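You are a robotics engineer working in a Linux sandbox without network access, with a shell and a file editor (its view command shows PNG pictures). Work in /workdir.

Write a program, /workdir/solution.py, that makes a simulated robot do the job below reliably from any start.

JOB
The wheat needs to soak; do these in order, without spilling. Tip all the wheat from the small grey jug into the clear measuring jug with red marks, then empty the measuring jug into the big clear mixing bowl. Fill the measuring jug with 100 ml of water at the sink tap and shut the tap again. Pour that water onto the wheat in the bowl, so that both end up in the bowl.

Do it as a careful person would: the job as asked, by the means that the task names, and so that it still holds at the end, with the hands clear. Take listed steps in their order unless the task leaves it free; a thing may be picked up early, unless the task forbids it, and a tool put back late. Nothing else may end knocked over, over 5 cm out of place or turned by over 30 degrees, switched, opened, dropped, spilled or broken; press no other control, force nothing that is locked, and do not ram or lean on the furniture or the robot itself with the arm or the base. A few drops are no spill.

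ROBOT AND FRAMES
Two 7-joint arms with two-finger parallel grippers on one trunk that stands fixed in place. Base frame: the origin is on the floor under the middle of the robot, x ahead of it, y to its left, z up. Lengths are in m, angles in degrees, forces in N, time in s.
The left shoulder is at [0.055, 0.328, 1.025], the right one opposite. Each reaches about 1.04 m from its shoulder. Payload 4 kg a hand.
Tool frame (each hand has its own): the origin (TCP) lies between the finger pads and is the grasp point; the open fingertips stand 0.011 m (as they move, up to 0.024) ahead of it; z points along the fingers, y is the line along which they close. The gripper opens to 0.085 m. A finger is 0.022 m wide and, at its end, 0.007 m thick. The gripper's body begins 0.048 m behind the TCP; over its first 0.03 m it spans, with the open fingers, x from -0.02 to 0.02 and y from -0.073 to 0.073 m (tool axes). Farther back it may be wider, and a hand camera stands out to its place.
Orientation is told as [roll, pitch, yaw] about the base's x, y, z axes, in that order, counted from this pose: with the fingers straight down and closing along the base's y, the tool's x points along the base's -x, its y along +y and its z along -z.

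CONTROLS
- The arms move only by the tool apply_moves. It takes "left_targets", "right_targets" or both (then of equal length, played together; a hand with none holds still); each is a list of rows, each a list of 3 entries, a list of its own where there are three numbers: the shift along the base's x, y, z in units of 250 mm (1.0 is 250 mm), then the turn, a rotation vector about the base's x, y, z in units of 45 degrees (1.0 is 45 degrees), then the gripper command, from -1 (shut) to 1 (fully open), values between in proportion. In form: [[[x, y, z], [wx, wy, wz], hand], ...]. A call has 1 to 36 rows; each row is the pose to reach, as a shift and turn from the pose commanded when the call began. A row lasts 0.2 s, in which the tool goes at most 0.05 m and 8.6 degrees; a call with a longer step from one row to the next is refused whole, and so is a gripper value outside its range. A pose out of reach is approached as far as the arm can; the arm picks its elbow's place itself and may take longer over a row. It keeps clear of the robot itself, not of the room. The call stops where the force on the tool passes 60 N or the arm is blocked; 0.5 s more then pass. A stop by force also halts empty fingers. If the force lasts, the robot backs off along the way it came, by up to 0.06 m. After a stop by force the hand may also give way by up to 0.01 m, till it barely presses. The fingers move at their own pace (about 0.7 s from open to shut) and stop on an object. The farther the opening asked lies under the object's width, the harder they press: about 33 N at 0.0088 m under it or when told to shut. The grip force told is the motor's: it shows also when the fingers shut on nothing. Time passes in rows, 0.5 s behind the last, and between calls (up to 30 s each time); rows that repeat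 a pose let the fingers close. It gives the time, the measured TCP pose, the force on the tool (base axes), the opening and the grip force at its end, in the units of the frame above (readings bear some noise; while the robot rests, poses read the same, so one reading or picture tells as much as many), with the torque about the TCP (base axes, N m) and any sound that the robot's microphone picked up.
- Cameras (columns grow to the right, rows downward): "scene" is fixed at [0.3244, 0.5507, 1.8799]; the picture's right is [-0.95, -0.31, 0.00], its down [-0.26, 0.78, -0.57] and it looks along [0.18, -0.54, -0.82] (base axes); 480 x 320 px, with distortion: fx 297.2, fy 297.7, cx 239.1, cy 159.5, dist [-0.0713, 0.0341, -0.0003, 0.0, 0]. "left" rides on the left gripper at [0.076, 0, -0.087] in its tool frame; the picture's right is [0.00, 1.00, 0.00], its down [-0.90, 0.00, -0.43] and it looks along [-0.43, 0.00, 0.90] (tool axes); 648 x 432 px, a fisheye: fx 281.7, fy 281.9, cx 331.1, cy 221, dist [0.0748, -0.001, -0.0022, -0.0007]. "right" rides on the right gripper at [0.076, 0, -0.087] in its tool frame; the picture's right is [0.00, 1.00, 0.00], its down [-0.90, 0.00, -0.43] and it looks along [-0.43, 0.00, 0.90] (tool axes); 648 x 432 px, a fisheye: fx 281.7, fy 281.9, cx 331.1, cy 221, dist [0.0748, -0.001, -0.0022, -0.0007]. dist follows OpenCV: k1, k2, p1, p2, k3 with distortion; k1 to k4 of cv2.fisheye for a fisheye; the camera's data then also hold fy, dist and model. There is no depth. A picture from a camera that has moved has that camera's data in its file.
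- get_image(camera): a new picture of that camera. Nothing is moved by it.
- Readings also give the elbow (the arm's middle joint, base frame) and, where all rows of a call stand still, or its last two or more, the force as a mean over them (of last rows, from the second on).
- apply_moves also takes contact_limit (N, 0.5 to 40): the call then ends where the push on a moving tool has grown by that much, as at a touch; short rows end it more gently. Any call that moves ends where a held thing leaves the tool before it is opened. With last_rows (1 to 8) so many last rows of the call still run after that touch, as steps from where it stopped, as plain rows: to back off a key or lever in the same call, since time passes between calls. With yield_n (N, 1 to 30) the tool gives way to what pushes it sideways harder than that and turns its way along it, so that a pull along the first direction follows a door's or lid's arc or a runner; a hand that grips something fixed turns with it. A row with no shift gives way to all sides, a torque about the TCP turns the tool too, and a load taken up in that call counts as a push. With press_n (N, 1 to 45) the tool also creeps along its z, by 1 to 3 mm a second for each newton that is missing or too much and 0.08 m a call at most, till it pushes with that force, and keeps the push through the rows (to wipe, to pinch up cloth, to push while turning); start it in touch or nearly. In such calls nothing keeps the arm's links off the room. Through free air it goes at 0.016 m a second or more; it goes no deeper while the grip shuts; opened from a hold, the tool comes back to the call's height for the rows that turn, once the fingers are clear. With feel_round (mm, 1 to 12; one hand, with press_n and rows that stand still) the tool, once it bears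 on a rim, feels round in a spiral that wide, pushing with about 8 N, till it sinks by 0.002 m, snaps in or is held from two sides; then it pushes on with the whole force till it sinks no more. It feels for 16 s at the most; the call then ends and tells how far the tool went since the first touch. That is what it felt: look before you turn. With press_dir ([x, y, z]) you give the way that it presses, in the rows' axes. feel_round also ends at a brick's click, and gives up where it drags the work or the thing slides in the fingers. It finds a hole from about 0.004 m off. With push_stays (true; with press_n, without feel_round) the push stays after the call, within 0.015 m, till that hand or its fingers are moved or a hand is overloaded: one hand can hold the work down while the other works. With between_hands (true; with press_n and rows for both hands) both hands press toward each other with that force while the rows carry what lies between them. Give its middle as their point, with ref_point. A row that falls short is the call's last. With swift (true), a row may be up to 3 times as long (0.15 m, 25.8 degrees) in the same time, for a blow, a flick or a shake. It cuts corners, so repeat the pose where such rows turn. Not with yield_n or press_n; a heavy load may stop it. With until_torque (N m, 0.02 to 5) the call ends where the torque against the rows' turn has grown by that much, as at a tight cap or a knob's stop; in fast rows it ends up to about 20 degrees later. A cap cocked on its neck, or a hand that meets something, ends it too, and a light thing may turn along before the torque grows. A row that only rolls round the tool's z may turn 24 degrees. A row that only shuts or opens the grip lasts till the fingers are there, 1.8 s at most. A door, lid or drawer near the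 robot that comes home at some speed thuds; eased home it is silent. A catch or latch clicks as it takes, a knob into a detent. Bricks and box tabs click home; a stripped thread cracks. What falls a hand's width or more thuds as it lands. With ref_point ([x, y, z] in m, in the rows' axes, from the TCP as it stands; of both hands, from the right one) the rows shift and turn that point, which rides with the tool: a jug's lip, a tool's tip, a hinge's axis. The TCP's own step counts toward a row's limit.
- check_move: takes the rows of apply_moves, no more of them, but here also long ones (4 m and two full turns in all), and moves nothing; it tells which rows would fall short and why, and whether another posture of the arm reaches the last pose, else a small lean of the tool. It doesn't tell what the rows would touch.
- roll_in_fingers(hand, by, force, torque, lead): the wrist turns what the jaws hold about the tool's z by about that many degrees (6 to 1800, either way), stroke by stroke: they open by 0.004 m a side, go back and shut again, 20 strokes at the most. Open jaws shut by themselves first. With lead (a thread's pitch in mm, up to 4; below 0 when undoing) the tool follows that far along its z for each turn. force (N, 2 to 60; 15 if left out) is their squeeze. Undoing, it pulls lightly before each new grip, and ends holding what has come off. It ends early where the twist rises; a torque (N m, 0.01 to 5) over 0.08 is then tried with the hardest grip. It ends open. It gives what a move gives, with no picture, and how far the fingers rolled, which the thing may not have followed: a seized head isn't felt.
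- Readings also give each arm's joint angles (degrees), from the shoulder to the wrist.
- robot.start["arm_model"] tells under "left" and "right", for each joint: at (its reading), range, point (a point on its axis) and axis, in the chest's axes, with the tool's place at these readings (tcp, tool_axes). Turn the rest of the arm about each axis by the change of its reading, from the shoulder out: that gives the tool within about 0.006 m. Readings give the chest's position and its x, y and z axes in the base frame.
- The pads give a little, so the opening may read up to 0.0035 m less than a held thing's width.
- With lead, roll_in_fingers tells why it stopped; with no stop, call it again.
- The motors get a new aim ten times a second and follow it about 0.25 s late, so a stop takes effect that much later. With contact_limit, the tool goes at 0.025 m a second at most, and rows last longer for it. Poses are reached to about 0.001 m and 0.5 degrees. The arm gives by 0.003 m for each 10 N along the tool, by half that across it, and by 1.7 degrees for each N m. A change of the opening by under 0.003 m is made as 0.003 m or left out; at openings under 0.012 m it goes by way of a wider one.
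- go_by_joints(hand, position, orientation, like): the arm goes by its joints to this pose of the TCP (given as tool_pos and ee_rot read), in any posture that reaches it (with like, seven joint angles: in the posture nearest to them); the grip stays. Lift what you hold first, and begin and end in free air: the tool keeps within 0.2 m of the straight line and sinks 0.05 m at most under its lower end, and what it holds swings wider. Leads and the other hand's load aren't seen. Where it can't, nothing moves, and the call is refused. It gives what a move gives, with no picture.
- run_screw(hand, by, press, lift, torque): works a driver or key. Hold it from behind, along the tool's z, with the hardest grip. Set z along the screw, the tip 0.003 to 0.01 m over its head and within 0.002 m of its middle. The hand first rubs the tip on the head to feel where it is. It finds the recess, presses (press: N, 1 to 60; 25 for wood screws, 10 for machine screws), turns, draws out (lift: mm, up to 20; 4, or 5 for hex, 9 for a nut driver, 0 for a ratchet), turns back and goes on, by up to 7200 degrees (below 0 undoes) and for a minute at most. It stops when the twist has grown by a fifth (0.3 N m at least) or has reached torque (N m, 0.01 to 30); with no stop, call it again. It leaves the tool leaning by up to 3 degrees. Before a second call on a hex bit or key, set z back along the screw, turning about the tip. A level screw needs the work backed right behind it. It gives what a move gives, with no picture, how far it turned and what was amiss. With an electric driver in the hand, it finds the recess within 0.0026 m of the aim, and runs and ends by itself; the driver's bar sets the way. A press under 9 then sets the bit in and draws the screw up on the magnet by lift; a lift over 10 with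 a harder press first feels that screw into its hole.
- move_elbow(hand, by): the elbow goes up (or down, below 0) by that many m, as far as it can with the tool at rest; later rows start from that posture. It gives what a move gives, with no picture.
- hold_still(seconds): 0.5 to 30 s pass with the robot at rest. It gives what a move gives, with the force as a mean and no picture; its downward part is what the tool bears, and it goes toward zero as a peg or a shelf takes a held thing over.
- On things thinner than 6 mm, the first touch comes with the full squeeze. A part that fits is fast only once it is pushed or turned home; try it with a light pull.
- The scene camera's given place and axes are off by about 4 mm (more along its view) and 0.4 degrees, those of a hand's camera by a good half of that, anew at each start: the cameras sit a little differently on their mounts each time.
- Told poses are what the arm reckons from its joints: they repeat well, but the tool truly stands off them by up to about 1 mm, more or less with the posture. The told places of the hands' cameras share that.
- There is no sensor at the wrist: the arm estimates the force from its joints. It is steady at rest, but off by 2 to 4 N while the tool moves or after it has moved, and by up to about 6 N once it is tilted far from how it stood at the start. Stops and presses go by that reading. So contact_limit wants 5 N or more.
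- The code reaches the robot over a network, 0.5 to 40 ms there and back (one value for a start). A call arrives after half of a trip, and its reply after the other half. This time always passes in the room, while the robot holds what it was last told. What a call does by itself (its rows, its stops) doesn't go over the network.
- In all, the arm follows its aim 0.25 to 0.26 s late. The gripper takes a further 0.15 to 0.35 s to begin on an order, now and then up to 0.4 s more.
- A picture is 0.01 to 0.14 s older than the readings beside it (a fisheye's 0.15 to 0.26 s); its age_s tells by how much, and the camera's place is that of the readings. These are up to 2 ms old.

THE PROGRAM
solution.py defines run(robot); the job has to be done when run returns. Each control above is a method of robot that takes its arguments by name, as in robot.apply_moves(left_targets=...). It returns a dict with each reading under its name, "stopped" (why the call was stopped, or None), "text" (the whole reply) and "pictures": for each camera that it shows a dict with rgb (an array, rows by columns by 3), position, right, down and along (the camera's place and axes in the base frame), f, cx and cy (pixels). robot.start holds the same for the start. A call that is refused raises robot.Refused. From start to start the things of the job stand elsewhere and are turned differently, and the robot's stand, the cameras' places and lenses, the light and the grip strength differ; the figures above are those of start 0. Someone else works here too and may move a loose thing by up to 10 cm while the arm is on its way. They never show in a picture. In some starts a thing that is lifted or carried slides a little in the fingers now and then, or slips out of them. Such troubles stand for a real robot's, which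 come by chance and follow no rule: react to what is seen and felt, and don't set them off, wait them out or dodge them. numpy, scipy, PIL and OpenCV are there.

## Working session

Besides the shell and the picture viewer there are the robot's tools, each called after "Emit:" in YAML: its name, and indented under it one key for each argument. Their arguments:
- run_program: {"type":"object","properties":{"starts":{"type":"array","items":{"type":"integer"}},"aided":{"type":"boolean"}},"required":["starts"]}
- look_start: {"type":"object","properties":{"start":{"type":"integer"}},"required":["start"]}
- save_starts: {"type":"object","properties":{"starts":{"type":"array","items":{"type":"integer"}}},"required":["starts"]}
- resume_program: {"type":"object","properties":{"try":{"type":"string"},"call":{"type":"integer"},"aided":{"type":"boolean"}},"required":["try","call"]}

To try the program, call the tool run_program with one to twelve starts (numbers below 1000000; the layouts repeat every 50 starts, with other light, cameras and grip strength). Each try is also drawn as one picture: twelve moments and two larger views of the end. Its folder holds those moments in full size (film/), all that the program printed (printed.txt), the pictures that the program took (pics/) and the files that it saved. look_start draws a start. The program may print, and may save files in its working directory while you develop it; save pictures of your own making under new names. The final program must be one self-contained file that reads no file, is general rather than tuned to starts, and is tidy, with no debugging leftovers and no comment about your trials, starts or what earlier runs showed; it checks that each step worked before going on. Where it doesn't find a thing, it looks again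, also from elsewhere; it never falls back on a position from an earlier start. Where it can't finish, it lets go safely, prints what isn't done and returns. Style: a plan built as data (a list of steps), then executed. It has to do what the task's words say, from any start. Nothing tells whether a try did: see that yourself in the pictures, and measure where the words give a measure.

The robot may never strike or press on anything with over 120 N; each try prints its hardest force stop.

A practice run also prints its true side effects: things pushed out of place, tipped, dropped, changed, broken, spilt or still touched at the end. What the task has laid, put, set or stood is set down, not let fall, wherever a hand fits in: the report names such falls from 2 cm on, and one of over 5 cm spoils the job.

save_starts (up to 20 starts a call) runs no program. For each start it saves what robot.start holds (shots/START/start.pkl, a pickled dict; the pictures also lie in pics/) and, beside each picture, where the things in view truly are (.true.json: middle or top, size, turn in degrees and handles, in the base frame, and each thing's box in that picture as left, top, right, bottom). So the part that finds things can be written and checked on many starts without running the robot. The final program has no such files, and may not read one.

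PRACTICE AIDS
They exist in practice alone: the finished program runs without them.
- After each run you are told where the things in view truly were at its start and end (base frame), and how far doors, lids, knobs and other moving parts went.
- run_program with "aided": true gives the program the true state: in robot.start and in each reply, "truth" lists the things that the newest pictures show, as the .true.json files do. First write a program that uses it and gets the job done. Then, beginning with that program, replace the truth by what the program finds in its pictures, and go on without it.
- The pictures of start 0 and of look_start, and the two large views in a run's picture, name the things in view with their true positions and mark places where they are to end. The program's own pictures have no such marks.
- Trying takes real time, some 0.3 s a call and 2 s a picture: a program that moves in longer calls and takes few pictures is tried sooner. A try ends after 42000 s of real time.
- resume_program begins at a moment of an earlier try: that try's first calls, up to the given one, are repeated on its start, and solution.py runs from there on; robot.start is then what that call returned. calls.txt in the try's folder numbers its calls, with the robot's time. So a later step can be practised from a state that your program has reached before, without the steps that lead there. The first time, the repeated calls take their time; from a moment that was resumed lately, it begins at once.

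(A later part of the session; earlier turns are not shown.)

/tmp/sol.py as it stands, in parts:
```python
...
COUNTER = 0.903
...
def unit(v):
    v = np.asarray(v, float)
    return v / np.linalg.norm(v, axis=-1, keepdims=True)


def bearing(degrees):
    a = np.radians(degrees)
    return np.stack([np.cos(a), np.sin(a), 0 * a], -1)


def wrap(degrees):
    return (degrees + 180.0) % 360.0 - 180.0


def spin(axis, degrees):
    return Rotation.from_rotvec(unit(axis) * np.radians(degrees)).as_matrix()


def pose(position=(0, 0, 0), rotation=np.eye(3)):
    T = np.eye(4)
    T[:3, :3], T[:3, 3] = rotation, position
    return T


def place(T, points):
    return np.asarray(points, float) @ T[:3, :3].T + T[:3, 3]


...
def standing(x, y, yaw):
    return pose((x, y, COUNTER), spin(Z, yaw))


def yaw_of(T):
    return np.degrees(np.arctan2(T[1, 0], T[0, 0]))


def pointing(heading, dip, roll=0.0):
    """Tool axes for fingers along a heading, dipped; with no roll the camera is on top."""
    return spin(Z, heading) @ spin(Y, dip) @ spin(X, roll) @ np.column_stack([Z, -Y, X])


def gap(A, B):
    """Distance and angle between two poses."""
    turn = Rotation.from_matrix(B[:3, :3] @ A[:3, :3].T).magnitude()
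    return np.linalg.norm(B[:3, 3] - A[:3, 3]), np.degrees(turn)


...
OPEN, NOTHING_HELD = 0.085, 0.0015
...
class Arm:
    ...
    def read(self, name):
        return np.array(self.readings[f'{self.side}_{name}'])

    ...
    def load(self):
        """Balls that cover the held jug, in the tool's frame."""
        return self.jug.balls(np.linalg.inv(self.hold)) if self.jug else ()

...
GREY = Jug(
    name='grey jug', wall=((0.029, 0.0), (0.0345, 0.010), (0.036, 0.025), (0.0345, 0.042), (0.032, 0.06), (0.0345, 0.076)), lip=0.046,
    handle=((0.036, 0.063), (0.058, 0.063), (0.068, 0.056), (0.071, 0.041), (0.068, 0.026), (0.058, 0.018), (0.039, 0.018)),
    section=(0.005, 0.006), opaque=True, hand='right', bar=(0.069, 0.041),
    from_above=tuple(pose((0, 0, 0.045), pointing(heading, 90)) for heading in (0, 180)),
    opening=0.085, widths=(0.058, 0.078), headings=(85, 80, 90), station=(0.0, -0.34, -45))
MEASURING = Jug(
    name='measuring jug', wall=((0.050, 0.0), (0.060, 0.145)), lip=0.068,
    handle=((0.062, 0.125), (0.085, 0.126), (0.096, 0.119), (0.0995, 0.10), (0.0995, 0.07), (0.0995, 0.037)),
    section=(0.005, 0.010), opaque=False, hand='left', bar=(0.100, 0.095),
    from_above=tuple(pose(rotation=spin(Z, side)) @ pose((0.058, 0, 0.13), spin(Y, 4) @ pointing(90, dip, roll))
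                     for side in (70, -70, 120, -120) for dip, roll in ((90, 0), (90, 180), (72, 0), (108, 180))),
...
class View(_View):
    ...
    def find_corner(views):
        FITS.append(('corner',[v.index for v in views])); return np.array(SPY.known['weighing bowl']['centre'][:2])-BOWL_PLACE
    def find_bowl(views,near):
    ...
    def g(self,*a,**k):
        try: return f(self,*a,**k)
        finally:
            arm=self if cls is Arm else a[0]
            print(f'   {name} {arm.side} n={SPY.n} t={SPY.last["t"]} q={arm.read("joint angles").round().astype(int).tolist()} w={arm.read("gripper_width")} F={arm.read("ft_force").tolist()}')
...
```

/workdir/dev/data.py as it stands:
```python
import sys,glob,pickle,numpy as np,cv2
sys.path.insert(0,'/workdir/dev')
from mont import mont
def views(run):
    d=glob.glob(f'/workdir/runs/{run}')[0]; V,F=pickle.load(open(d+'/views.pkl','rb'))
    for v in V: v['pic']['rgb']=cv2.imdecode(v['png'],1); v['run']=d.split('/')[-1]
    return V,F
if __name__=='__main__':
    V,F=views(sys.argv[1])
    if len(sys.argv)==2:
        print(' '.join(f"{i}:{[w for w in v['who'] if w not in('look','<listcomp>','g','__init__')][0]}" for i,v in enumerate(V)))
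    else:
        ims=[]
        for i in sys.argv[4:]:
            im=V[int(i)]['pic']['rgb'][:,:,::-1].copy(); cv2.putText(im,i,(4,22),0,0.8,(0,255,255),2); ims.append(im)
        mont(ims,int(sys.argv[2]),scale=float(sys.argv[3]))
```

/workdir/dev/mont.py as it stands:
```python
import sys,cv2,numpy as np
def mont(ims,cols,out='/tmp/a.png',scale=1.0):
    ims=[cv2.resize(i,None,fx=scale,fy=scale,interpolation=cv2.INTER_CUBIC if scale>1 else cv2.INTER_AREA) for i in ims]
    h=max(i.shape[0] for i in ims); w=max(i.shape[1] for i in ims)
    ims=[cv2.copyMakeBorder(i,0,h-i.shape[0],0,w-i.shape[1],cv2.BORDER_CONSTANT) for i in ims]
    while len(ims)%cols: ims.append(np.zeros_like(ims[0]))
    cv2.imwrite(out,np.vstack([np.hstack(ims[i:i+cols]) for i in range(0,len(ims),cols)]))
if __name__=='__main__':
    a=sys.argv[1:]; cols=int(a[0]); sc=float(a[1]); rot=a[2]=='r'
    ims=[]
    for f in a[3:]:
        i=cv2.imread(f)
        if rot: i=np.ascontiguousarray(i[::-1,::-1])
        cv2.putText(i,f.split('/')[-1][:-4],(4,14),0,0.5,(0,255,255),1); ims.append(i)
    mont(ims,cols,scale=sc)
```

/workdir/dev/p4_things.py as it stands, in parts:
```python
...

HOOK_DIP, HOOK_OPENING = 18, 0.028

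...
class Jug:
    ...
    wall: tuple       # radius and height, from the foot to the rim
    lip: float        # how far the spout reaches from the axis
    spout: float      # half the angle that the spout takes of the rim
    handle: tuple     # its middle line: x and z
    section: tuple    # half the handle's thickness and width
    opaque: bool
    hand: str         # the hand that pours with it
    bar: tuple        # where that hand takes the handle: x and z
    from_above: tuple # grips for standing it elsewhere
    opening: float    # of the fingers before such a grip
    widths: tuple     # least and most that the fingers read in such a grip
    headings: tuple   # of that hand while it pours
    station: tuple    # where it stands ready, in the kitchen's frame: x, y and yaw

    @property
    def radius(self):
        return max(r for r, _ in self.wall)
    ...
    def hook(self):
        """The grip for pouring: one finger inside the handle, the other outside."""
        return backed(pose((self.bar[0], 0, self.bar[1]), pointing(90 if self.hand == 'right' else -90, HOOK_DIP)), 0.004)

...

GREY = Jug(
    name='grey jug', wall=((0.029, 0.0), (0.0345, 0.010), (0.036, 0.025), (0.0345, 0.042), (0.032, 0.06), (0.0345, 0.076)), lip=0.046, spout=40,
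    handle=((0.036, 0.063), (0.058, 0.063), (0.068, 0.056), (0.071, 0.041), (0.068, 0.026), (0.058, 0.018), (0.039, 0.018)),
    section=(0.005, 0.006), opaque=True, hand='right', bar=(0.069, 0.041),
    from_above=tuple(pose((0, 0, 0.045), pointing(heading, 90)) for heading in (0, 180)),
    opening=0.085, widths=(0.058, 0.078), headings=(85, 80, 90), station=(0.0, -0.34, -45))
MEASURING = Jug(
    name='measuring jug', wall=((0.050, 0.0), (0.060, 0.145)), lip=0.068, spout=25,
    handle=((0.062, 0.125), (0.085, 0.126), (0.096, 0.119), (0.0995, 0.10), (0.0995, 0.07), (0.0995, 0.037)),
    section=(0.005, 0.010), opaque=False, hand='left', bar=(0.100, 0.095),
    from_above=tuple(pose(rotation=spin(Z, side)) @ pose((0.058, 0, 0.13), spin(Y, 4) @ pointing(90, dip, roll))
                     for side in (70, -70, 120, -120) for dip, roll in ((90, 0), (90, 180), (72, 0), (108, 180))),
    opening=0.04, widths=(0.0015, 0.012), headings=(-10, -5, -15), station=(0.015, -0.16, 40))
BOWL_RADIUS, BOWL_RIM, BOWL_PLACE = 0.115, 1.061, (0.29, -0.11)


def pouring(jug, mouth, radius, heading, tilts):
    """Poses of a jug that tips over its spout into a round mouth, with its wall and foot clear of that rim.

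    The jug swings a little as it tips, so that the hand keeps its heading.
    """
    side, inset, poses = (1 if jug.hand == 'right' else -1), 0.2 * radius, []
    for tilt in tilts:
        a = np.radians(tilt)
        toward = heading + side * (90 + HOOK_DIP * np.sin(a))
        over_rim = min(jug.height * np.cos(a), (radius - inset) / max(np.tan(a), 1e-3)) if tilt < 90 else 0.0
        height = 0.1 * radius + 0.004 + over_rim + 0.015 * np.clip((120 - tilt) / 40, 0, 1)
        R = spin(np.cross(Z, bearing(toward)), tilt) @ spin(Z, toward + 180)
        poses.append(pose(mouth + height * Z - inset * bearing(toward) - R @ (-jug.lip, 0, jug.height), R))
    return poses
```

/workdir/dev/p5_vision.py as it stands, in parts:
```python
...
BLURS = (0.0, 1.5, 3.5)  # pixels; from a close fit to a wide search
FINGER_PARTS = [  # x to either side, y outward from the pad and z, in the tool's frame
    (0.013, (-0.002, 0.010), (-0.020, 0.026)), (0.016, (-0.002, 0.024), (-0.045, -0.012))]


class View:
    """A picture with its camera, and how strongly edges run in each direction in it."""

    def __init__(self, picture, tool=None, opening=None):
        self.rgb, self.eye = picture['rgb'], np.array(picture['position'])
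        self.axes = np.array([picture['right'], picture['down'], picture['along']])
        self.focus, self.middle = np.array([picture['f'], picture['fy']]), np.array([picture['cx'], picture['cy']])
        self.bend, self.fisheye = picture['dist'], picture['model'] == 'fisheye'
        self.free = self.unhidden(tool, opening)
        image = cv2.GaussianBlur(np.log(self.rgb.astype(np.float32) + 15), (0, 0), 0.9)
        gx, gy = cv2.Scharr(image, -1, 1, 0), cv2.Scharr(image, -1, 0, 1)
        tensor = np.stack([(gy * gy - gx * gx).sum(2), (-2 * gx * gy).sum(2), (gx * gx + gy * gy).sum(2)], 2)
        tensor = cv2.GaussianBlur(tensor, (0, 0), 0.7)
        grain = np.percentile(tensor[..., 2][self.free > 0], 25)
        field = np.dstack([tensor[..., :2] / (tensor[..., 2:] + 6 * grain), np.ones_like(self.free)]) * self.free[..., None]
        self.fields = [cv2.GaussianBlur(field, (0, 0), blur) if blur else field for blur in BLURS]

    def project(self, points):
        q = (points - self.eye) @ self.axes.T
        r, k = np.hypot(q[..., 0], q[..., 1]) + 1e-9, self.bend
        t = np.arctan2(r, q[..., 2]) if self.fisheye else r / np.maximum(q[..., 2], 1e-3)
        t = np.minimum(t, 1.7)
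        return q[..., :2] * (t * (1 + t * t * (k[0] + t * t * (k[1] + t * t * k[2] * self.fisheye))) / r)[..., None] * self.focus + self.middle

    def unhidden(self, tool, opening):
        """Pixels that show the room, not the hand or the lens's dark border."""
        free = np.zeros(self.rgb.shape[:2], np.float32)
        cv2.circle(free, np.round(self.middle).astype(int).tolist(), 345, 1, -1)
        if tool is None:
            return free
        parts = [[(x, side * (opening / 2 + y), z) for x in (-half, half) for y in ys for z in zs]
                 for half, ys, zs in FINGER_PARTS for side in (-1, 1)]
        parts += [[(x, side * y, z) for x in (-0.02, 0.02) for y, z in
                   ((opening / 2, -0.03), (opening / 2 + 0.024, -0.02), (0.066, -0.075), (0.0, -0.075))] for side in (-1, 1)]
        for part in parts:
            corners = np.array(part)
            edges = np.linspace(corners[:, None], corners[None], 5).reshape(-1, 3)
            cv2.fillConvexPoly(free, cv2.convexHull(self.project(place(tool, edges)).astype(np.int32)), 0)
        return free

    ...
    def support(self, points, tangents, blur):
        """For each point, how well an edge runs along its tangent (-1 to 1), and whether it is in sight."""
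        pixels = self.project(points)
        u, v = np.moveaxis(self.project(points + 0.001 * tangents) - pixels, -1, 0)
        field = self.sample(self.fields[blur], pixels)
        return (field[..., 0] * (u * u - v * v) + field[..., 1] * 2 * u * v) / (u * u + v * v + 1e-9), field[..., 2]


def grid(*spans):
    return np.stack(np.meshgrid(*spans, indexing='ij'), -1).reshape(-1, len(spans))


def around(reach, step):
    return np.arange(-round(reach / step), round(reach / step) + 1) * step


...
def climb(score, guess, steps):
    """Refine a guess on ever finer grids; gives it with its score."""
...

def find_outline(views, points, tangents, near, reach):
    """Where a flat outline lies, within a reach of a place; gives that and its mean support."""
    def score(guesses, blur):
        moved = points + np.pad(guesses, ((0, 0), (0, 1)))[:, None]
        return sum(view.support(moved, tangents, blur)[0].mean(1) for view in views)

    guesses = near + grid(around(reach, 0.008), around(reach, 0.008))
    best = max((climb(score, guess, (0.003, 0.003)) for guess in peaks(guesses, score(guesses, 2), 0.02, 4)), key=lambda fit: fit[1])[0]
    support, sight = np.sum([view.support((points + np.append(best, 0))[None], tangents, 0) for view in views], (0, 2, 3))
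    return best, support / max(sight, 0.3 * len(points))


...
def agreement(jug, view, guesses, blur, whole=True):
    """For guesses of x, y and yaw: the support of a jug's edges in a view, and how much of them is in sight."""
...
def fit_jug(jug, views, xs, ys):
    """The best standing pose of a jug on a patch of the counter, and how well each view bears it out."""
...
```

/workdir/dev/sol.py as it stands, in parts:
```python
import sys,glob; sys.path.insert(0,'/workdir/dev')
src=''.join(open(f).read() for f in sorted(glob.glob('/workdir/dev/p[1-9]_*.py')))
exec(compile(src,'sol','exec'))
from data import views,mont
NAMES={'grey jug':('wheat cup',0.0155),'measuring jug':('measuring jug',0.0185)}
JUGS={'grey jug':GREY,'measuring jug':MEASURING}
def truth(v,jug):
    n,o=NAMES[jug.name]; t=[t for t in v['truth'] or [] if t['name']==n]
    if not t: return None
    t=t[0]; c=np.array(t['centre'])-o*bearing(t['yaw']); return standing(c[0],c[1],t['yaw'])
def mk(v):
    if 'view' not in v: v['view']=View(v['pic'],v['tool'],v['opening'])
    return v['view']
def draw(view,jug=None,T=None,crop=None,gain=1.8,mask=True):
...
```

View /tmp/a.png

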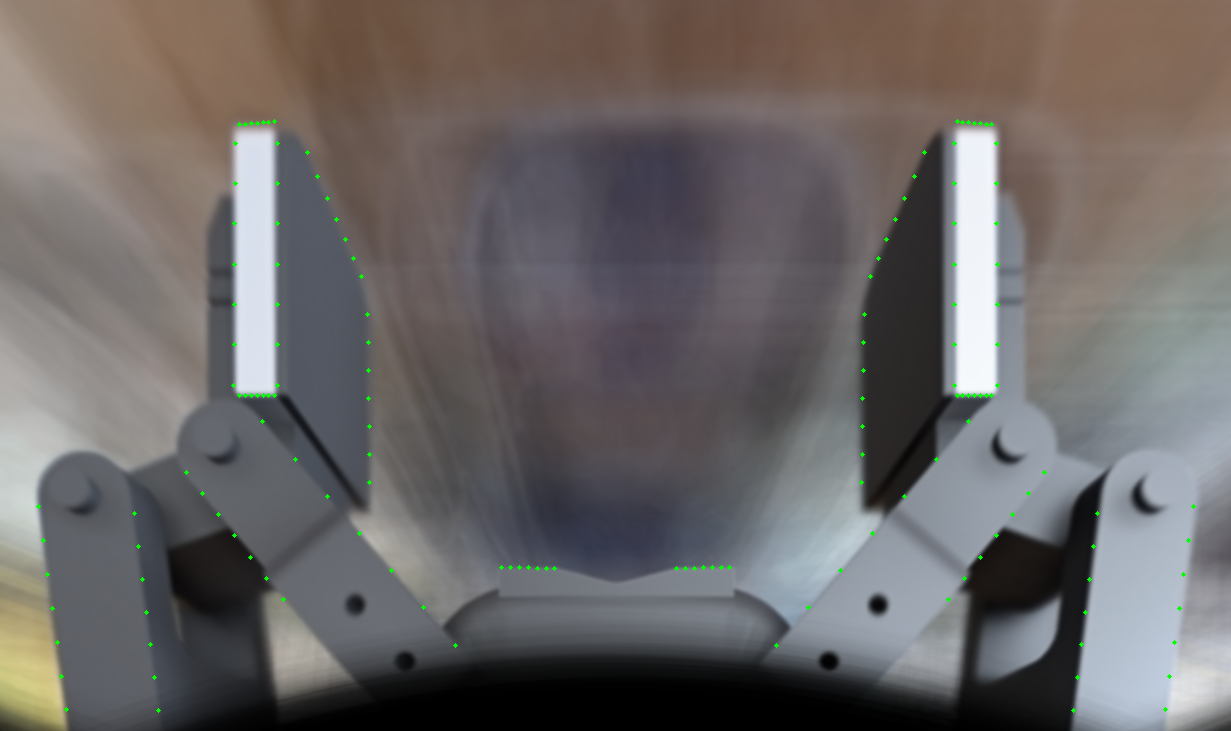

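```bash
cd /workdir; python - <<'E'
p='/workdir/dev/p5_vision.py'; s=open(p).read()
s=s.replace('''FINGER_PARTS = [  # x to either side, y outward from the pad and z, in the tool's frame
    (0.013, (-0.002, 0.010), (-0.020, 0.026)), (0.016, (-0.002, 0.024), (-0.045, -0.012))]
''','''FINGER_EDGES = 0.001 * np.array([  # the ends of straight edges of one open finger, in the tool's frame
    ((9.9, 50.3, 8.0), (9.9, 50.5, -24.0)), ((9.9, 44.7, 8.0), (9.9, 44.7, -24.0)),
    ((9.9, 45.1, 10.8), (9.9, 49.7, 10.4)), ((9.9, 45.1, -25.4), (9.9, 49.7, -25.4)),
    ((-12.1, 43.8, 9.4), (-12.1, 43.4, -20.0)), ((2.9, 45.1, 16.7), (-10.1, 43.9, 13.8)),
    ((17.9, 41.0, -35.9), (17.9, 18.6, -61.8)), ((17.9, 49.8, -41.8), (17.9, 38.6, -56.5)),
    ((12.4, 73.4, -41.8), (12.4, 69.8, -67.7)), ((12.4, 61.2, -42.8), (12.4, 58.1, -67.7)),
    ((13.9, 7.6, -50.6), (13.9, 14.1, -50.4))])
''')
a=s.index("        parts = [[(x, side * (opening"); b=s.index("        return free\n\n    def sample")
s=s[:a]+'''        pad, ahead = opening / 2, 0.013 * (1 - (opening / OPEN) ** 2)
        outlines = [  # half the width in x, and corners in y and z
            (0.013, [(pad + y, ahead + z) for y in (-0.001, 0.011) for z in (-0.03, 0.013)]),
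            (0.019, [(pad, ahead - 0.033), (pad + 0.01, ahead - 0.029), (pad + 0.033, ahead - 0.038), (0.066, -0.08), (0.0, -0.08), (0.0, -0.05)])]
        for half, corners in outlines:
            for side in (-1, 1):
                solid = np.array([(x, side * y, z) for x in (-half, half) for y, z in corners])
                pixels = self.project(place(tool, np.linspace(solid[:, None], solid[None], 5).reshape(-1, 3)))
                cv2.fillConvexPoly(free, cv2.convexHull(pixels.astype(np.int32)), 0)
'''+s[b:]
s=s.replace("def __init__(self, picture, tool=None, opening=None):\n        self.rgb, self.eye = picture['rgb'], np.array(picture['position'])","def __init__(self, picture, tool=None, opening=None, mount=(0, 0, 0)):\n        self.rgb, self.eye = picture['rgb'], picture['position'] + (0 if tool is None else tool[:3, :3] @ mount)")
s=s.replace('''def find_outline(''','''def find_mount(picture, tool):
    """How far a hand's camera sits off its told place, from where it shows the open fingers."""
    view, edges = View(picture), np.concatenate([FINGER_EDGES, FINGER_EDGES * (1, -1, 1)])
    points = np.linspace(edges[:, 0], edges[:, 1], 7).reshape(-1, 3)
    tangents = np.tile(unit(edges[:, 1] - edges[:, 0]), (7, 1)) @ tool[:3, :3].T

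    def score(guesses, blur):
        return view.support(place(tool, points - guesses[:, None]), tangents, blur)[0].mean(1)

    guesses = grid(*[around(0.008, 0.001)] * 3)
    mount, quality = climb(score, guesses[score(guesses, 2).argmax()], [0.0006] * 3)
    return mount if quality > 0.45 else np.zeros(3)


def find_outline(''')
open(p,'w').write(s)
p='/workdir/dev/sol.py'; s=open(p).read()
s=s.replace("from data import views,mont\n","""from data import views as _views,mont
def views(run):
    V,F=_views(run)
    T=[v for v in V if v['tool'] is not None]
    m={'left':find_mount(T[0]['pic'],T[0]['tool']),'right':find_mount(T[1]['pic'],T[1]['tool'])}
    L={e[0]:e[4] for e in pickle.load(open(glob.glob(f'/workdir/runs/{run}')[0]+'/log.pkl','rb'))[1]}
    for i,v in enumerate(V):
        if v['tool'] is None: v['side']='scene'; v['mount']=None; continue
        k=[n for n in L if n<=v['n']]
        v['side']=('left' if np.linalg.norm(np.array(L[max(k)]['left_tool_pos'])-v['tool'][:3,3])<1e-3 else 'right') if k else ('left' if v['tool'][1,3]>0 else 'right')
        v['mount']=m[v['side']]
    return V,F
""").replace("import sys,glob;","import sys,glob,pickle;").replace("v['opening'])","v['opening'],v['mount'])")
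open(p,'w').write(s)
E
cat > /tmp/t.py <<'E'
import sys; sys.path.insert(0,'/workdir/dev')
from sol import *
ims=[]
for r,I in (('014_start19',((5,GREY),(13,GREY),(11,MEASURING))),('014_start6',((13,GREY),(5,MEASURING),(11,MEASURING)))):
    V,F=views(r)
    for i,jug in I: ims.append(draw(mk(V[i]),jug,truth(V[i],jug),520))
mont(ims,3)
E
OMP_NUM_THREADS=1 python /tmp/t.py
```

```text
(no output)
```

View /tmp/a.png

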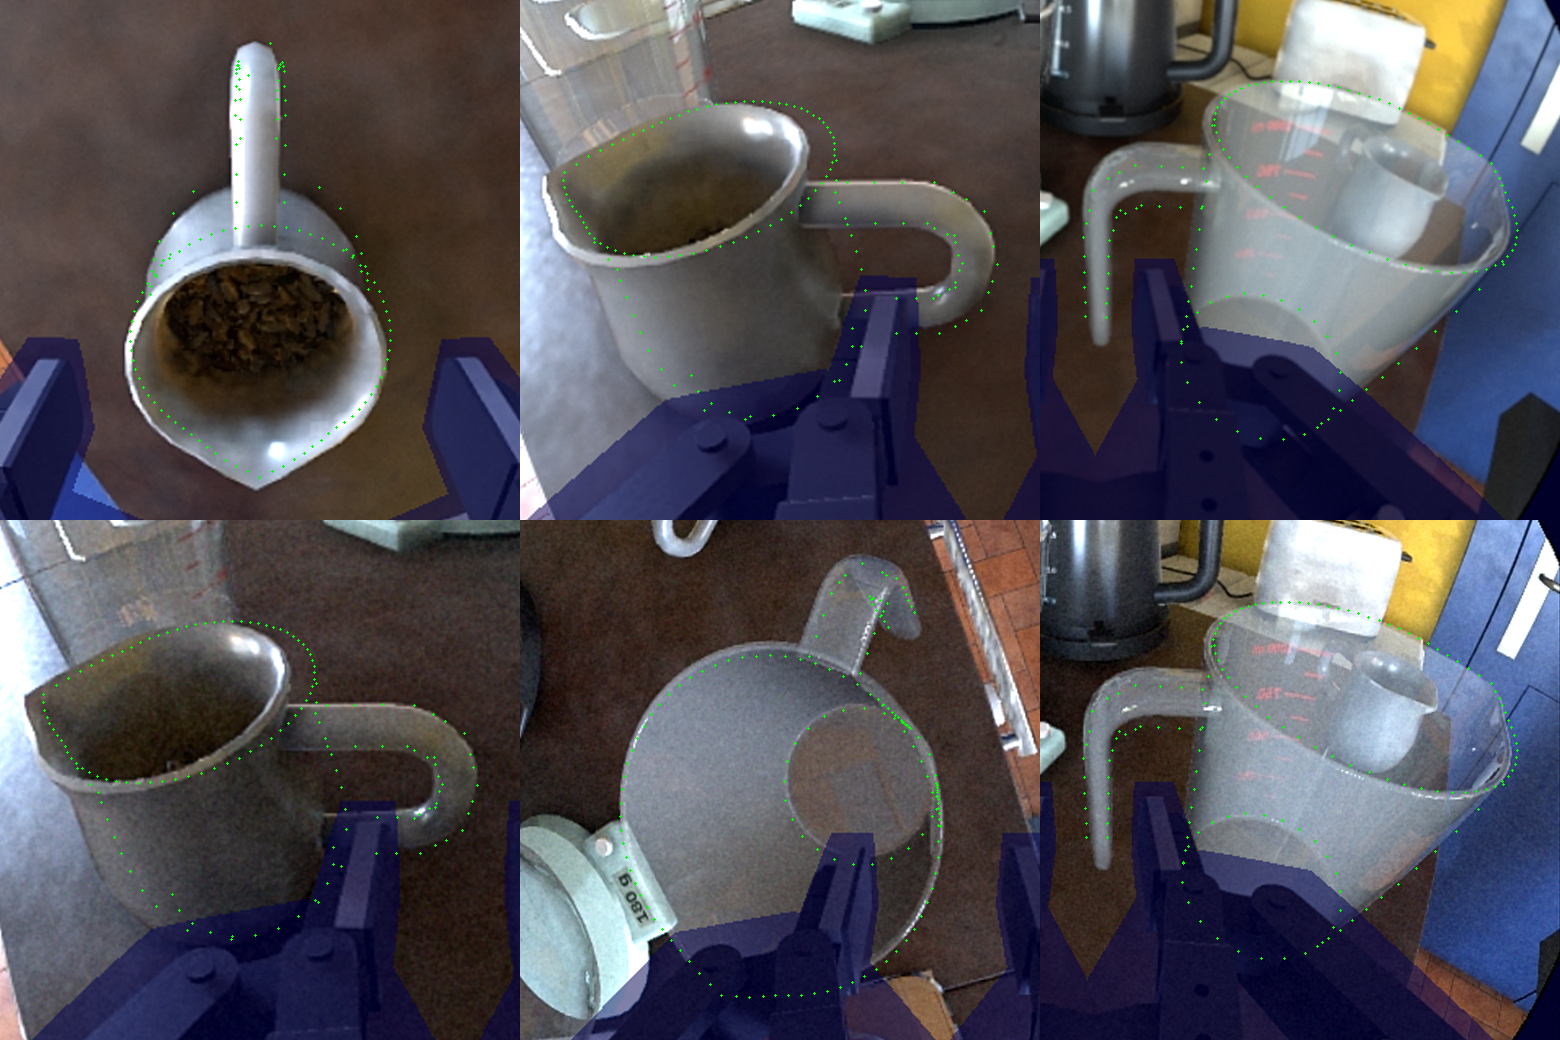

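```bash
cd /workdir; cat > dev/calib.py <<'E'
import sys; sys.path.insert(0,'/workdir/dev')
from sol import *
from dataclasses import replace
which=sys.argv[1]; jug=GREY if which=='g' else MEASURING
D=[]
for r in ('013_start2','013_start11','014_start0','014_start1','014_start6','014_start19','014_start25','014_start30'):
    V,F=views(r)
    for f in F:
        if f[0]=='confirm' and f[2]==jug.name:
            v=V[f[1][-1]]; T=truth(v,jug)
            if T is not None and gap(T,f[3])[0]<0.02: D.append((mk(v),T))
print(len(D))
if which=='g':
    jug=replace(jug,lip=0.041,handle=tuple((x+0.005,z) for x,z in jug.handle)); off=-0.005
else:
    jug=replace(jug,handle=((0.062,0.131),(0.085,0.131),(0.096,0.124),(0.0995,0.105),(0.0995,0.07),(0.0995,0.03))); off=0
def pack(j): return np.array([*[r for r,_ in j.wall],j.height,j.lip,j.spout/4000,*np.ravel(j.handle),*j.section])
def unpack(p):
    n=len(jug.wall); zs=[z for _,z in jug.wall[:-1]]+[p[n]]; m=len(jug.handle)
    return replace(jug,wall=tuple(zip(p[:n],zs)),lip=p[n+1],spout=p[n+2]*4000,handle=tuple(map(tuple,p[n+3:n+3+2*m].reshape(-1,2))),section=tuple(p[-2:]))
G=[np.array([*place(T,[off,0,0])[:2],yaw_of(T)]) for _,T in D]
p=pack(jug); n=len(jug.wall); fixed={n+3,n+3+2*len(jug.handle)-(2 if which=='g' else 1)}
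def total(p,b):
    j=unpack(p); return np.mean([agreement(j,v,g[None],b)[0][0] for (v,_),g in zip(D,G)])
for it,(b,st) in enumerate(((1,0.001),(1,0.001),(1,0.0005),(1,0.0005),(0,0.0003))):
    best=total(p,b)
    for i in range(len(p)):
        if i in fixed: continue
        for sg in (1,-1):
            for k in range(4):
                q=p.copy(); q[i]+=sg*st; s=total(q,b)
                if s>best+1e-3: p,best=q,s
                else: break
    j=unpack(p)
    G=[climb(lambda g,bl:agreement(j,v,g,bl)[0],g0,(0.0006,0.0006,0.6))[0] for (v,_),g0 in zip(D,G)]
    E=np.array([[*place(np.linalg.inv(T),[g[0],g[1],COUNTER])[:2]*1000,wrap(g[2]-yaw_of(T))] for (v,T),g in zip(D,G)])
    print(it,round(best,3),'mean',E.mean(0).round(1),'std',E.std(0).round(1),'max',np.abs(E-E.mean(0)).max(0).round(1),flush=True)
r=lambda x:np.round(np.array(x,float),4).tolist()
print('wall',r(j.wall),'lip',r(j.lip),'spout',round(j.spout),'handle',r(j.handle),'section',r(j.section))
mont([draw(D[i][0],j,standing(*G[i]),390) for i in range(1,len(D),max(1,len(D)//8))][:8],4,out=f'/tmp/{which}.png')
E
(OMP_NUM_THREADS=1 python dev/calib.py g > /tmp/g.txt &  OMP_NUM_THREADS=1 python dev/calib.py m > /tmp/m.txt; wait); cat /tmp/g.txt /tmp/m.txt; python -c "
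import cv2,numpy as np; cv2.imwrite('/tmp/a.png',np.vstack([cv2.imread('/tmp/g.png'),cv2.imread('/tmp/m.png')]))"
```

```text
47
0 4.352 mean [-6.4 -0.3  0.3] std [0.9 1.2 0.9] max [2.6 2.5 2.3]
1 4.866 mean [-6.9 -0.2  0.4] std [1.  1.5 1.1] max [2.1 3.1 2.6]
2 4.987 mean [-7.4 -0.3  0.4] std [1.  1.3 0.9] max [2.4 3.  2.5]
3 5.055 mean [-7.6 -0.3  0.5] std [1.1 1.4 1.1] max [2.7 3.2 2.9]
4 5.569 mean [-7.6 -0.4  0.5] std [1.1 1.4 1.1] max [2.6 3.2 2.9]
wall [[0.029, 0.0], [0.0345, 0.01], [0.036, 0.025], [0.0335, 0.042], [0.0323, 0.06], [0.034, 0.0775]] lip 0.043 spout 36 handle [[0.041, 0.0645], [0.064, 0.0625], [0.0725, 0.0568], [0.077, 0.045], [0.0736, 0.0306], [0.0663, 0.0235], [0.044, 0.02]] section [0.006, 0.0065]
49
0 3.57 mean [ 1.8 -0.6  0.2] std [1.3 1.  0.9] max [2.7 2.  2.7]
1 4.283 mean [ 3.  -0.5  0.1] std [1.6 1.2 0.9] max [3.8 3.4 3.3]
2 4.524 mean [ 3.3 -0.5  0.2] std [1.6 1.3 0.6] max [4.3 4.  1.3]
3 4.619 mean [ 3.7 -0.6  0.2] std [1.7 1.4 0.6] max [4.4 3.9 1.4]
4 5.152 mean [ 3.8 -0.4  0.1] std [1.8 1.4 0.6] max [4.7 3.8 1.5]
wall [[0.0488, 0.0], [0.059, 0.1463]] lip 0.0715 spout 33 handle [[0.062, 0.134], [0.0855, 0.133], [0.0952, 0.1222], [0.0972, 0.105], [0.0947, 0.069], [0.0939, 0.03]] section [0.005, 0.0115]
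```

View /tmp/a.png

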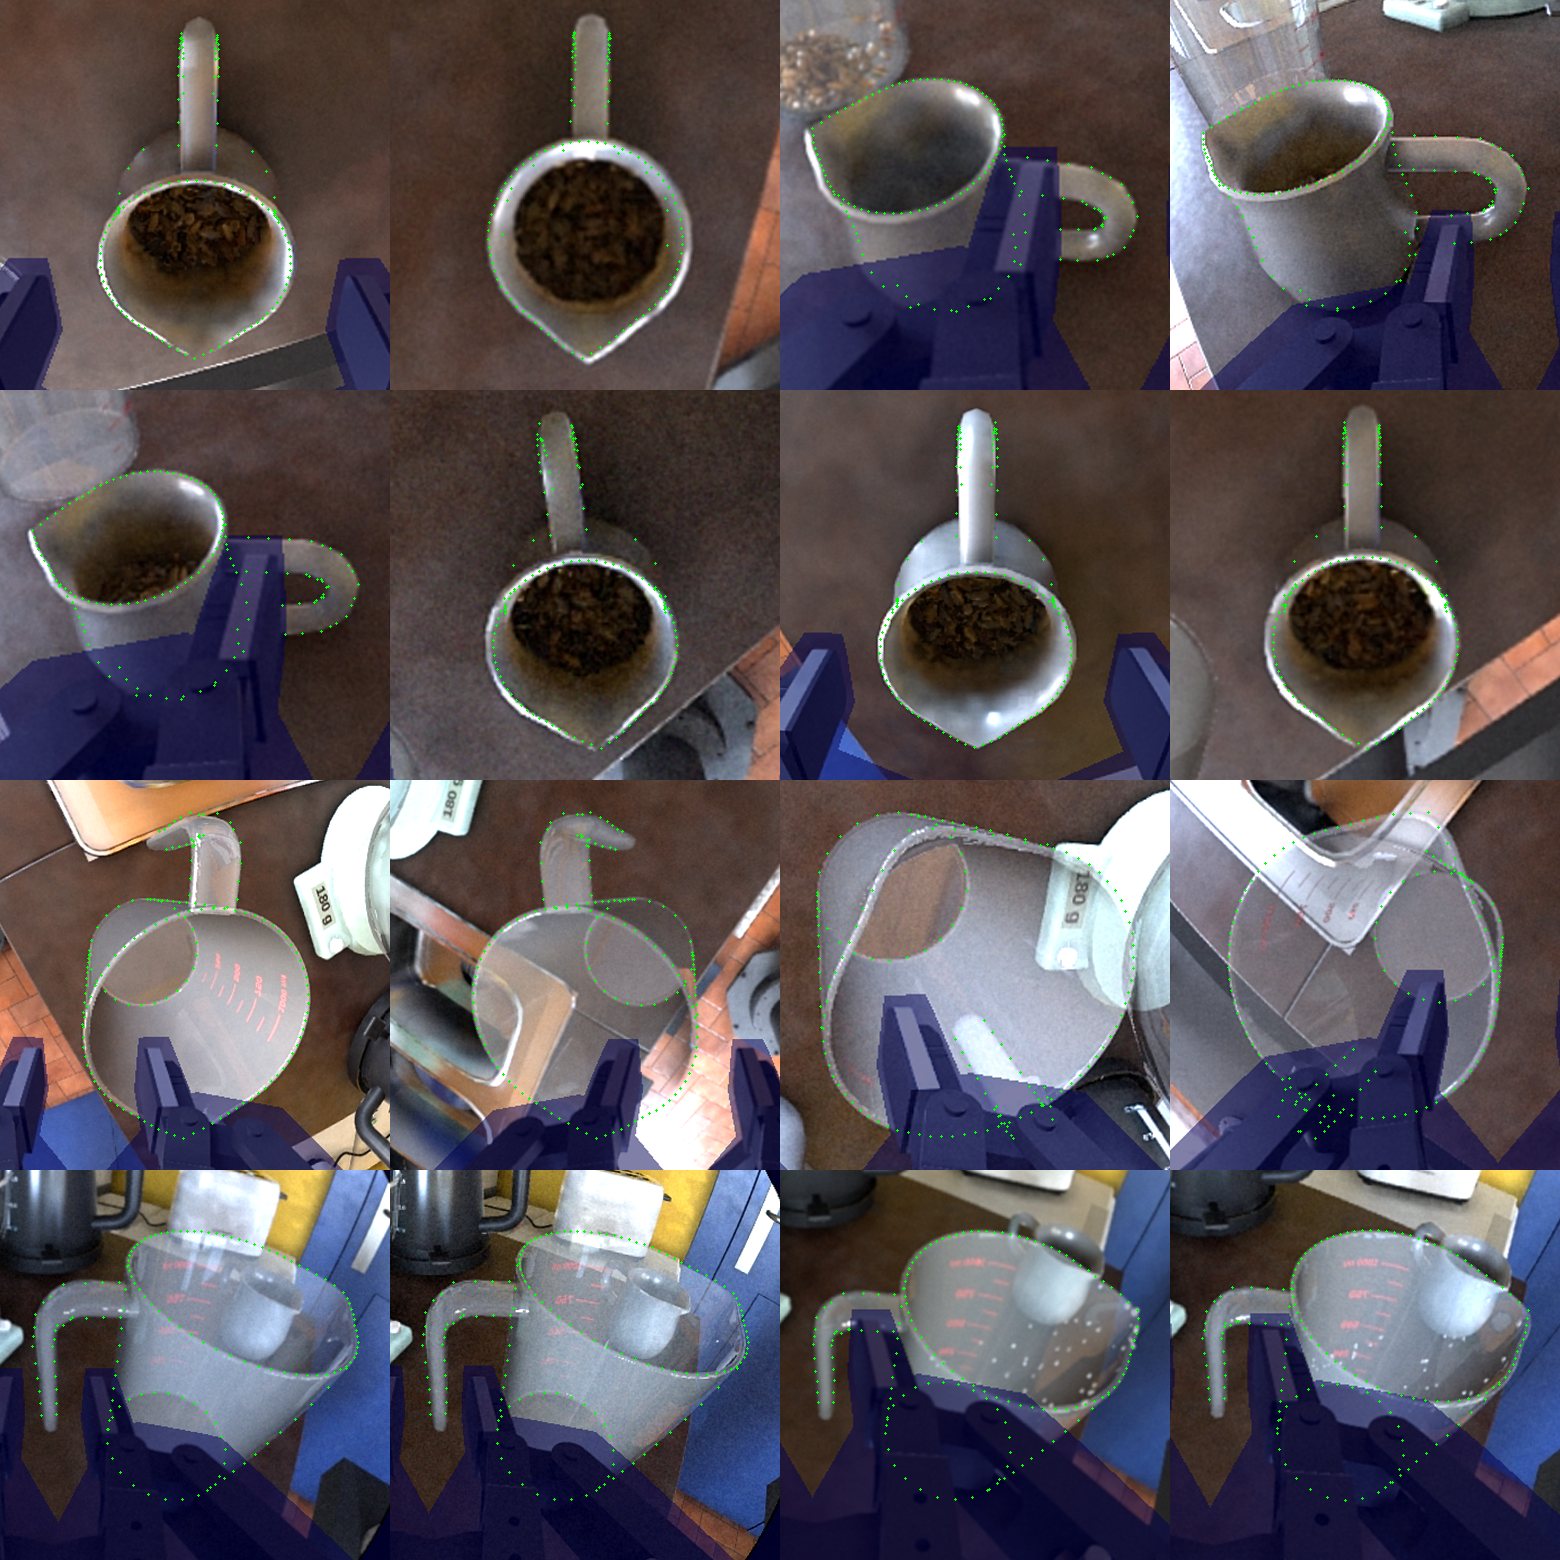

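```bash
cd /workdir; python - <<'E'
p='/workdir/dev/p4_things.py'; s=open(p).read()
a=s.index("GREY = Jug("); b=s.index("BOWL_RADIUS, BOWL_RIM")
s=s[:a]+'''GREY = Jug(
    name='grey jug', lip=0.043, spout=36, opaque=True, section=(0.006, 0.0065),
    wall=((0.029, 0.0), (0.0345, 0.010), (0.036, 0.025), (0.0335, 0.042), (0.0323, 0.06), (0.034, 0.0775)),
    handle=((0.041, 0.064), (0.064, 0.0625), (0.0725, 0.0568), (0.077, 0.045), (0.0736, 0.0306), (0.0663, 0.0235), (0.044, 0.02)),
    hand='right', bar=(0.075, 0.0425), dip=10, headings=(85, 80, 90), station=(-0.005, -0.335, -45),
    from_above=tuple(pose((0, 0, 0.045), pointing(heading, 90)) for heading in (0, 180)),
    opening=0.085, widths=(0.058, 0.078))
MEASURING = Jug(
    name='measuring jug', lip=0.0715, spout=33, opaque=False, section=(0.005, 0.0115),
    wall=((0.0488, 0.0), (0.059, 0.1463)),
    handle=((0.062, 0.134), (0.0855, 0.133), (0.0952, 0.1222), (0.0972, 0.105), (0.0947, 0.069), (0.0939, 0.03)),
    hand='left', bar=(0.0965, 0.095), dip=18, headings=(-10, -5, -15), station=(0.018, -0.158, 40),
    from_above=tuple(pose(rotation=spin(Z, side)) @ pose((0.057, 0, 0.13), spin(Y, 4) @ pointing(90, dip, roll))
                     for side in (70, -70, 120, -120) for dip, roll in ((90, 0), (90, 180), (72, 0), (108, 180))),
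    opening=0.04, widths=(0.0015, 0.012))
'''+s[b:]
s=s.replace("HOOK_DIP, HOOK_OPENING = 18, 0.028","HOOK_OPENING = 0.028").replace("else -90, HOOK_DIP)","else -90, self.dip)").replace("90 + HOOK_DIP *","90 + jug.dip *")
s=s.replace("    from_above: tuple #","    dip: float        # of its fingers there\n    from_above: tuple #")
open(p,'w').write(s)
E
sed -i "s/0\.0155/0.023/; s/0\.0185/0.0147/" dev/sol.py dev/harness.py dev/fake.py
cat > dev/evalv.py <<'E'
import sys; sys.path.insert(0,'/workdir/dev')
from sol import *
import time
def err(T,T0): return f'{np.round((T-T0)[:2,3]*1000).astype(int)} {wrap(yaw_of(T)-yaw_of(T0)):.0f}'
for r in sys.argv[1:]:
    V,F=views(r); b=[t for v in V for t in v['truth'] or [] if t['name']=='weighing bowl'][0]; c=np.array(b['centre'][:2])-BOWL_PLACE
    out=[r]
    for f in F:
        W=[mk(V[i]) for i in f[1]]; t0=time.time()
        if f[0]=='corner':
            lines = [np.linspace((*a, COUNTER), (*b, COUNTER), int(np.linalg.norm(np.subtract(a, b)) / 0.025)) for a, b in KITCHEN_EDGES]
            tg = np.vstack([unit(np.gradient(line, axis=0)) for line in lines])
            k,q=find_outline(W,np.vstack(lines),tg,np.array([0.5,-0.04]),0.25); out.append(f'corner {np.round((k-c)*1000).astype(int)} q{q:.2f}')
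        if f[0]=='bowl':
            a=np.arange(0,360,5.); k,q=find_outline(W,(BOWL_RADIUS-0.002)*bearing(a)+BOWL_RIM*Z,bearing(a+90),c+BOWL_PLACE,0.12); out.append(f'bowl {np.round((k-c-BOWL_PLACE)*1000).astype(int)} q{q:.2f}')
        if f[0]=='find':
            jug=JUGS[f[2]]; T0=[truth(V[i],jug) for i in f[1] if truth(V[i],jug) is not None][-1]
            xs,ys=c[0]+np.arange(-0.10,0.24,0.006),c[1]+np.arange(-0.56,0.14,0.006)
            T,q=fit_jug(jug,W,xs,ys); dt=time.time()-t0
            T2,q2=fit_jug(jug,W,xs,ys[np.abs(ys-T0[1,3])>0.025])
            out.append(f'{jug.name[:4]} {err(T,T0)} q{q.round(2)} wrong{q2.round(2)} {dt:.0f}s')
    print(' | '.join(out),flush=True)
E
(OMP_NUM_THREADS=1 python dev/evalv.py 014_start0 014_start1 014_start6 013_start2 > /tmp/g.txt &  OMP_NUM_THREADS=1 python dev/evalv.py 014_start19 014_start25 014_start30 013_start11 > /tmp/m.txt; wait); cat /tmp/g.txt /tmp/m.txt
```

```text
014_start0 | corner [-3  1] q0.81 | corner [1 0] q0.77 | bowl [-1  0] q0.82 | meas [1 1] 0 q[0.62 0.61] wrong[0.3  0.23] 1s | grey [2 0] 0 q[0.66 0.89] wrong[0.27 0.43] 1s | meas [ 0 -2] 0 q[0.66] wrong[0.31] 0s | bowl [-1 -1] q0.83 | bowl [-1 -1] q0.81
014_start1 | corner [-4 -2] q0.81 | corner [0 1] q0.72 | bowl [-2  2] q0.81 | meas [1 1] -0 q[0.7  0.59] wrong[0.5  0.32] 0s | grey [3 2] 1 q[0.59 0.84] wrong[0.29 0.22] 1s | meas [0 0] 0 q[0.41] wrong[0.32] 0s | bowl [-3 -2] q0.87 | bowl [ 1 -1] q0.84
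014_start6 | corner [-3 -5] q0.72 | corner [-2  2] q0.68 | bowl [-2  4] q0.74 | meas [1 2] -1 q[0.52 0.59] wrong[0.37 0.3 ] 1s | grey [-1  3] -1 q[0.53 0.8 ] wrong[0.24 0.35] 1s | bowl [0 7] q0.79
013_start2 | corner [-3 -2] q0.85 | corner [ 1 -5] q0.80 | bowl [ 0 -4] q0.90 | meas [ 3 -3] 1 q[0.76 0.58] wrong[0.29 0.27] 1s | grey [ 2 -3] 1 q[0.73 0.86] wrong[0.36 0.2 ] 1s | bowl [-2 -5] q0.88 | bowl [-3 -5] q0.87
014_start19 | corner [-2 -2] q0.80 | corner [-2 -1] q0.78 | bowl [-4  0] q0.82 | meas [0 1] -1 q[0.58 0.68] wrong[0.26 0.21] 1s | grey [-1  1] -0 q[0.7  0.88] wrong[0.33 0.38] 1s | bowl [-4  0] q0.86 | bowl [-3  0] q0.86
014_start25 | corner [-4 -2] q0.80 | corner [-1  3] q0.76 | bowl [-3  1] q0.80 | meas [0 3] 0 q[0.62 0.68] wrong[0.28 0.33] 0s | grey [-1  4] 1 q[0.77 0.88] wrong[0.46 0.5 ] 1s | bowl [0 3] q0.87 | bowl [-1  4] q0.84
014_start30 | corner [-5 -2] q0.74 | corner [-2  2] q0.69 | bowl [-4  2] q0.75 | meas [1 3] 0 q[0.56 0.47] wrong[0.28 0.29] 0s | grey [3 4] 2 q[0.53 0.74] wrong[0.54 0.49] 1s
013_start11 | corner [-2 -7] q0.75 | corner [ 1 -3] q0.72 | bowl [-2 -4] q0.87 | meas [ 2 -1] -1 q[0.58 0.49] wrong[0.28 0.24] 0s | grey [ 2 -3] -1 q[0.69 0.9 ] wrong[0.38 0.26] 1s | bowl [-4 -5] q0.85 | bowl [-2 -5] q0.86
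```

```bash
cd /workdir
cat > dev/drift.py <<'E'
import sys; sys.path.insert(0,'/workdir/dev')
from sol import *
for r in sys.argv[1:]:
    V,F=views(r); out=[]
    for i,v in enumerate(V):
        if v['tool'] is None or not 0.002<v['opening']<0.02: continue
        jug=GREY if v['side']=='right' else MEASURING; n,o=NAMES[jug.name]; t=[t for t in v['truth'] or [] if t['name']==n]
        if not t: continue
        t=t[0]; J=v['tool']@np.linalg.inv(jug.hook); e=place(np.linalg.inv(J),t['centre'])-(o,0,jug.height/2)
        out.append(f"{i}{jug.name[0]} {np.round(e*1000).astype(int).tolist()} y{wrap(t['yaw']-yaw_of(J)):.0f} t{t.get('tilt')}")
    print(r,' | '.join(out))
E
sed -i 's/dip=10/dip=18/' dev/p4_things.py; OMP_NUM_THREADS=1 python dev/drift.py 014_start0 014_start1 014_start6 014_start19 014_start25 013_start2 013_start11; sed -i 's/(0.075, 0.0425), dip=18/(0.075, 0.0425), dip=10/' dev/p4_things.py; python dev/data.py 014_start0;  python dev/data.py 014_start0 3 0.8 16 17 19 20 21 22 23 24 25 
```

```text
014_start0 16g [1, 0, 0] y1 t1 | 17g [0, -2, 1] y3 t8 | 21m [2, -2, -3] y-0 t0 | 22m [2, -7, 6] y3 t4 | 27m [1, -3, 1] y2 t3 | 28m [1, -5, 0] y3 t3
014_start1 19g [0, -1, 1] y1 t1 | 20g [0, -1, 0] y1 t2 | 24m [0, -3, -2] y-1 t0 | 25m [-1, -3, -3] y-1 t2 | 30m [0, -3, -4] y-1 t2 | 31m [0, -2, -4] y-1 t2
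014_start6 14g [1, -1, 0] y0 t1 | 15g [0, -1, 1] y1 t7 | 19m [2, -1, -3] y0 t1 | 20m [2, -3, -10] y2 t3
014_start19 14g [1, -1, 0] y0 t1 | 15g [0, -1, 0] y1 t8 | 19m [2, -1, -2] y-1 t0 | 20m [3, -2, -11] y3 t5 | 25m [3, -2, -13] y3 t10 | 26m [2, -5, -15] y3 t14
014_start25 14g [1, -1, 0] y0 t1 | 15g [4, -3, -12] y5 t21 | 19m [1, -2, -3] y0 t0 | 20m [2, -3, -12] y2 t7 | 25m [2, -3, -13] y2 t8 | 26m [3, -3, -12] y1 t13
013_start2 14g [1, -1, 0] y4 t1 | 15g [1, 0, 0] y5 t1 | 19m [1, -2, -2] y-1 t0 | 20m [2, -2, -4] y-1 t2 | 24m [2, -2, -5] y-1 t3 | 25m [2, -2, -5] y-0 t2
013_start11 14g [1, -1, 0] y1 t0 | 15g [0, -1, 0] y2 t1 | 19m [1, -2, -2] y-1 t0 | 20m [1, -3, -4] y-1 t3 | 24m [1, -3, -5] y-1 t3 | 25m [2, -3, -5] y-1 t3
0:run 1:run 2:run 3:run 4:shift 5:close_in 6:shift 7:shift 8:arrange 9:shift 10:shift 11:arrange 12:take 13:take 14:take 15:take 16:tip_wheat 17:tip_wheat 18:run 19:run 20:run 21:pour_into_bowl 22:pour_into_bowl 23:pour_into_bowl 24:pour_into_bowl 25:run 26:run 27:pour_into_bowl 28:pour_into_bowl 29:pour_into_bowl 30:pour_into_bowl 31:run
```

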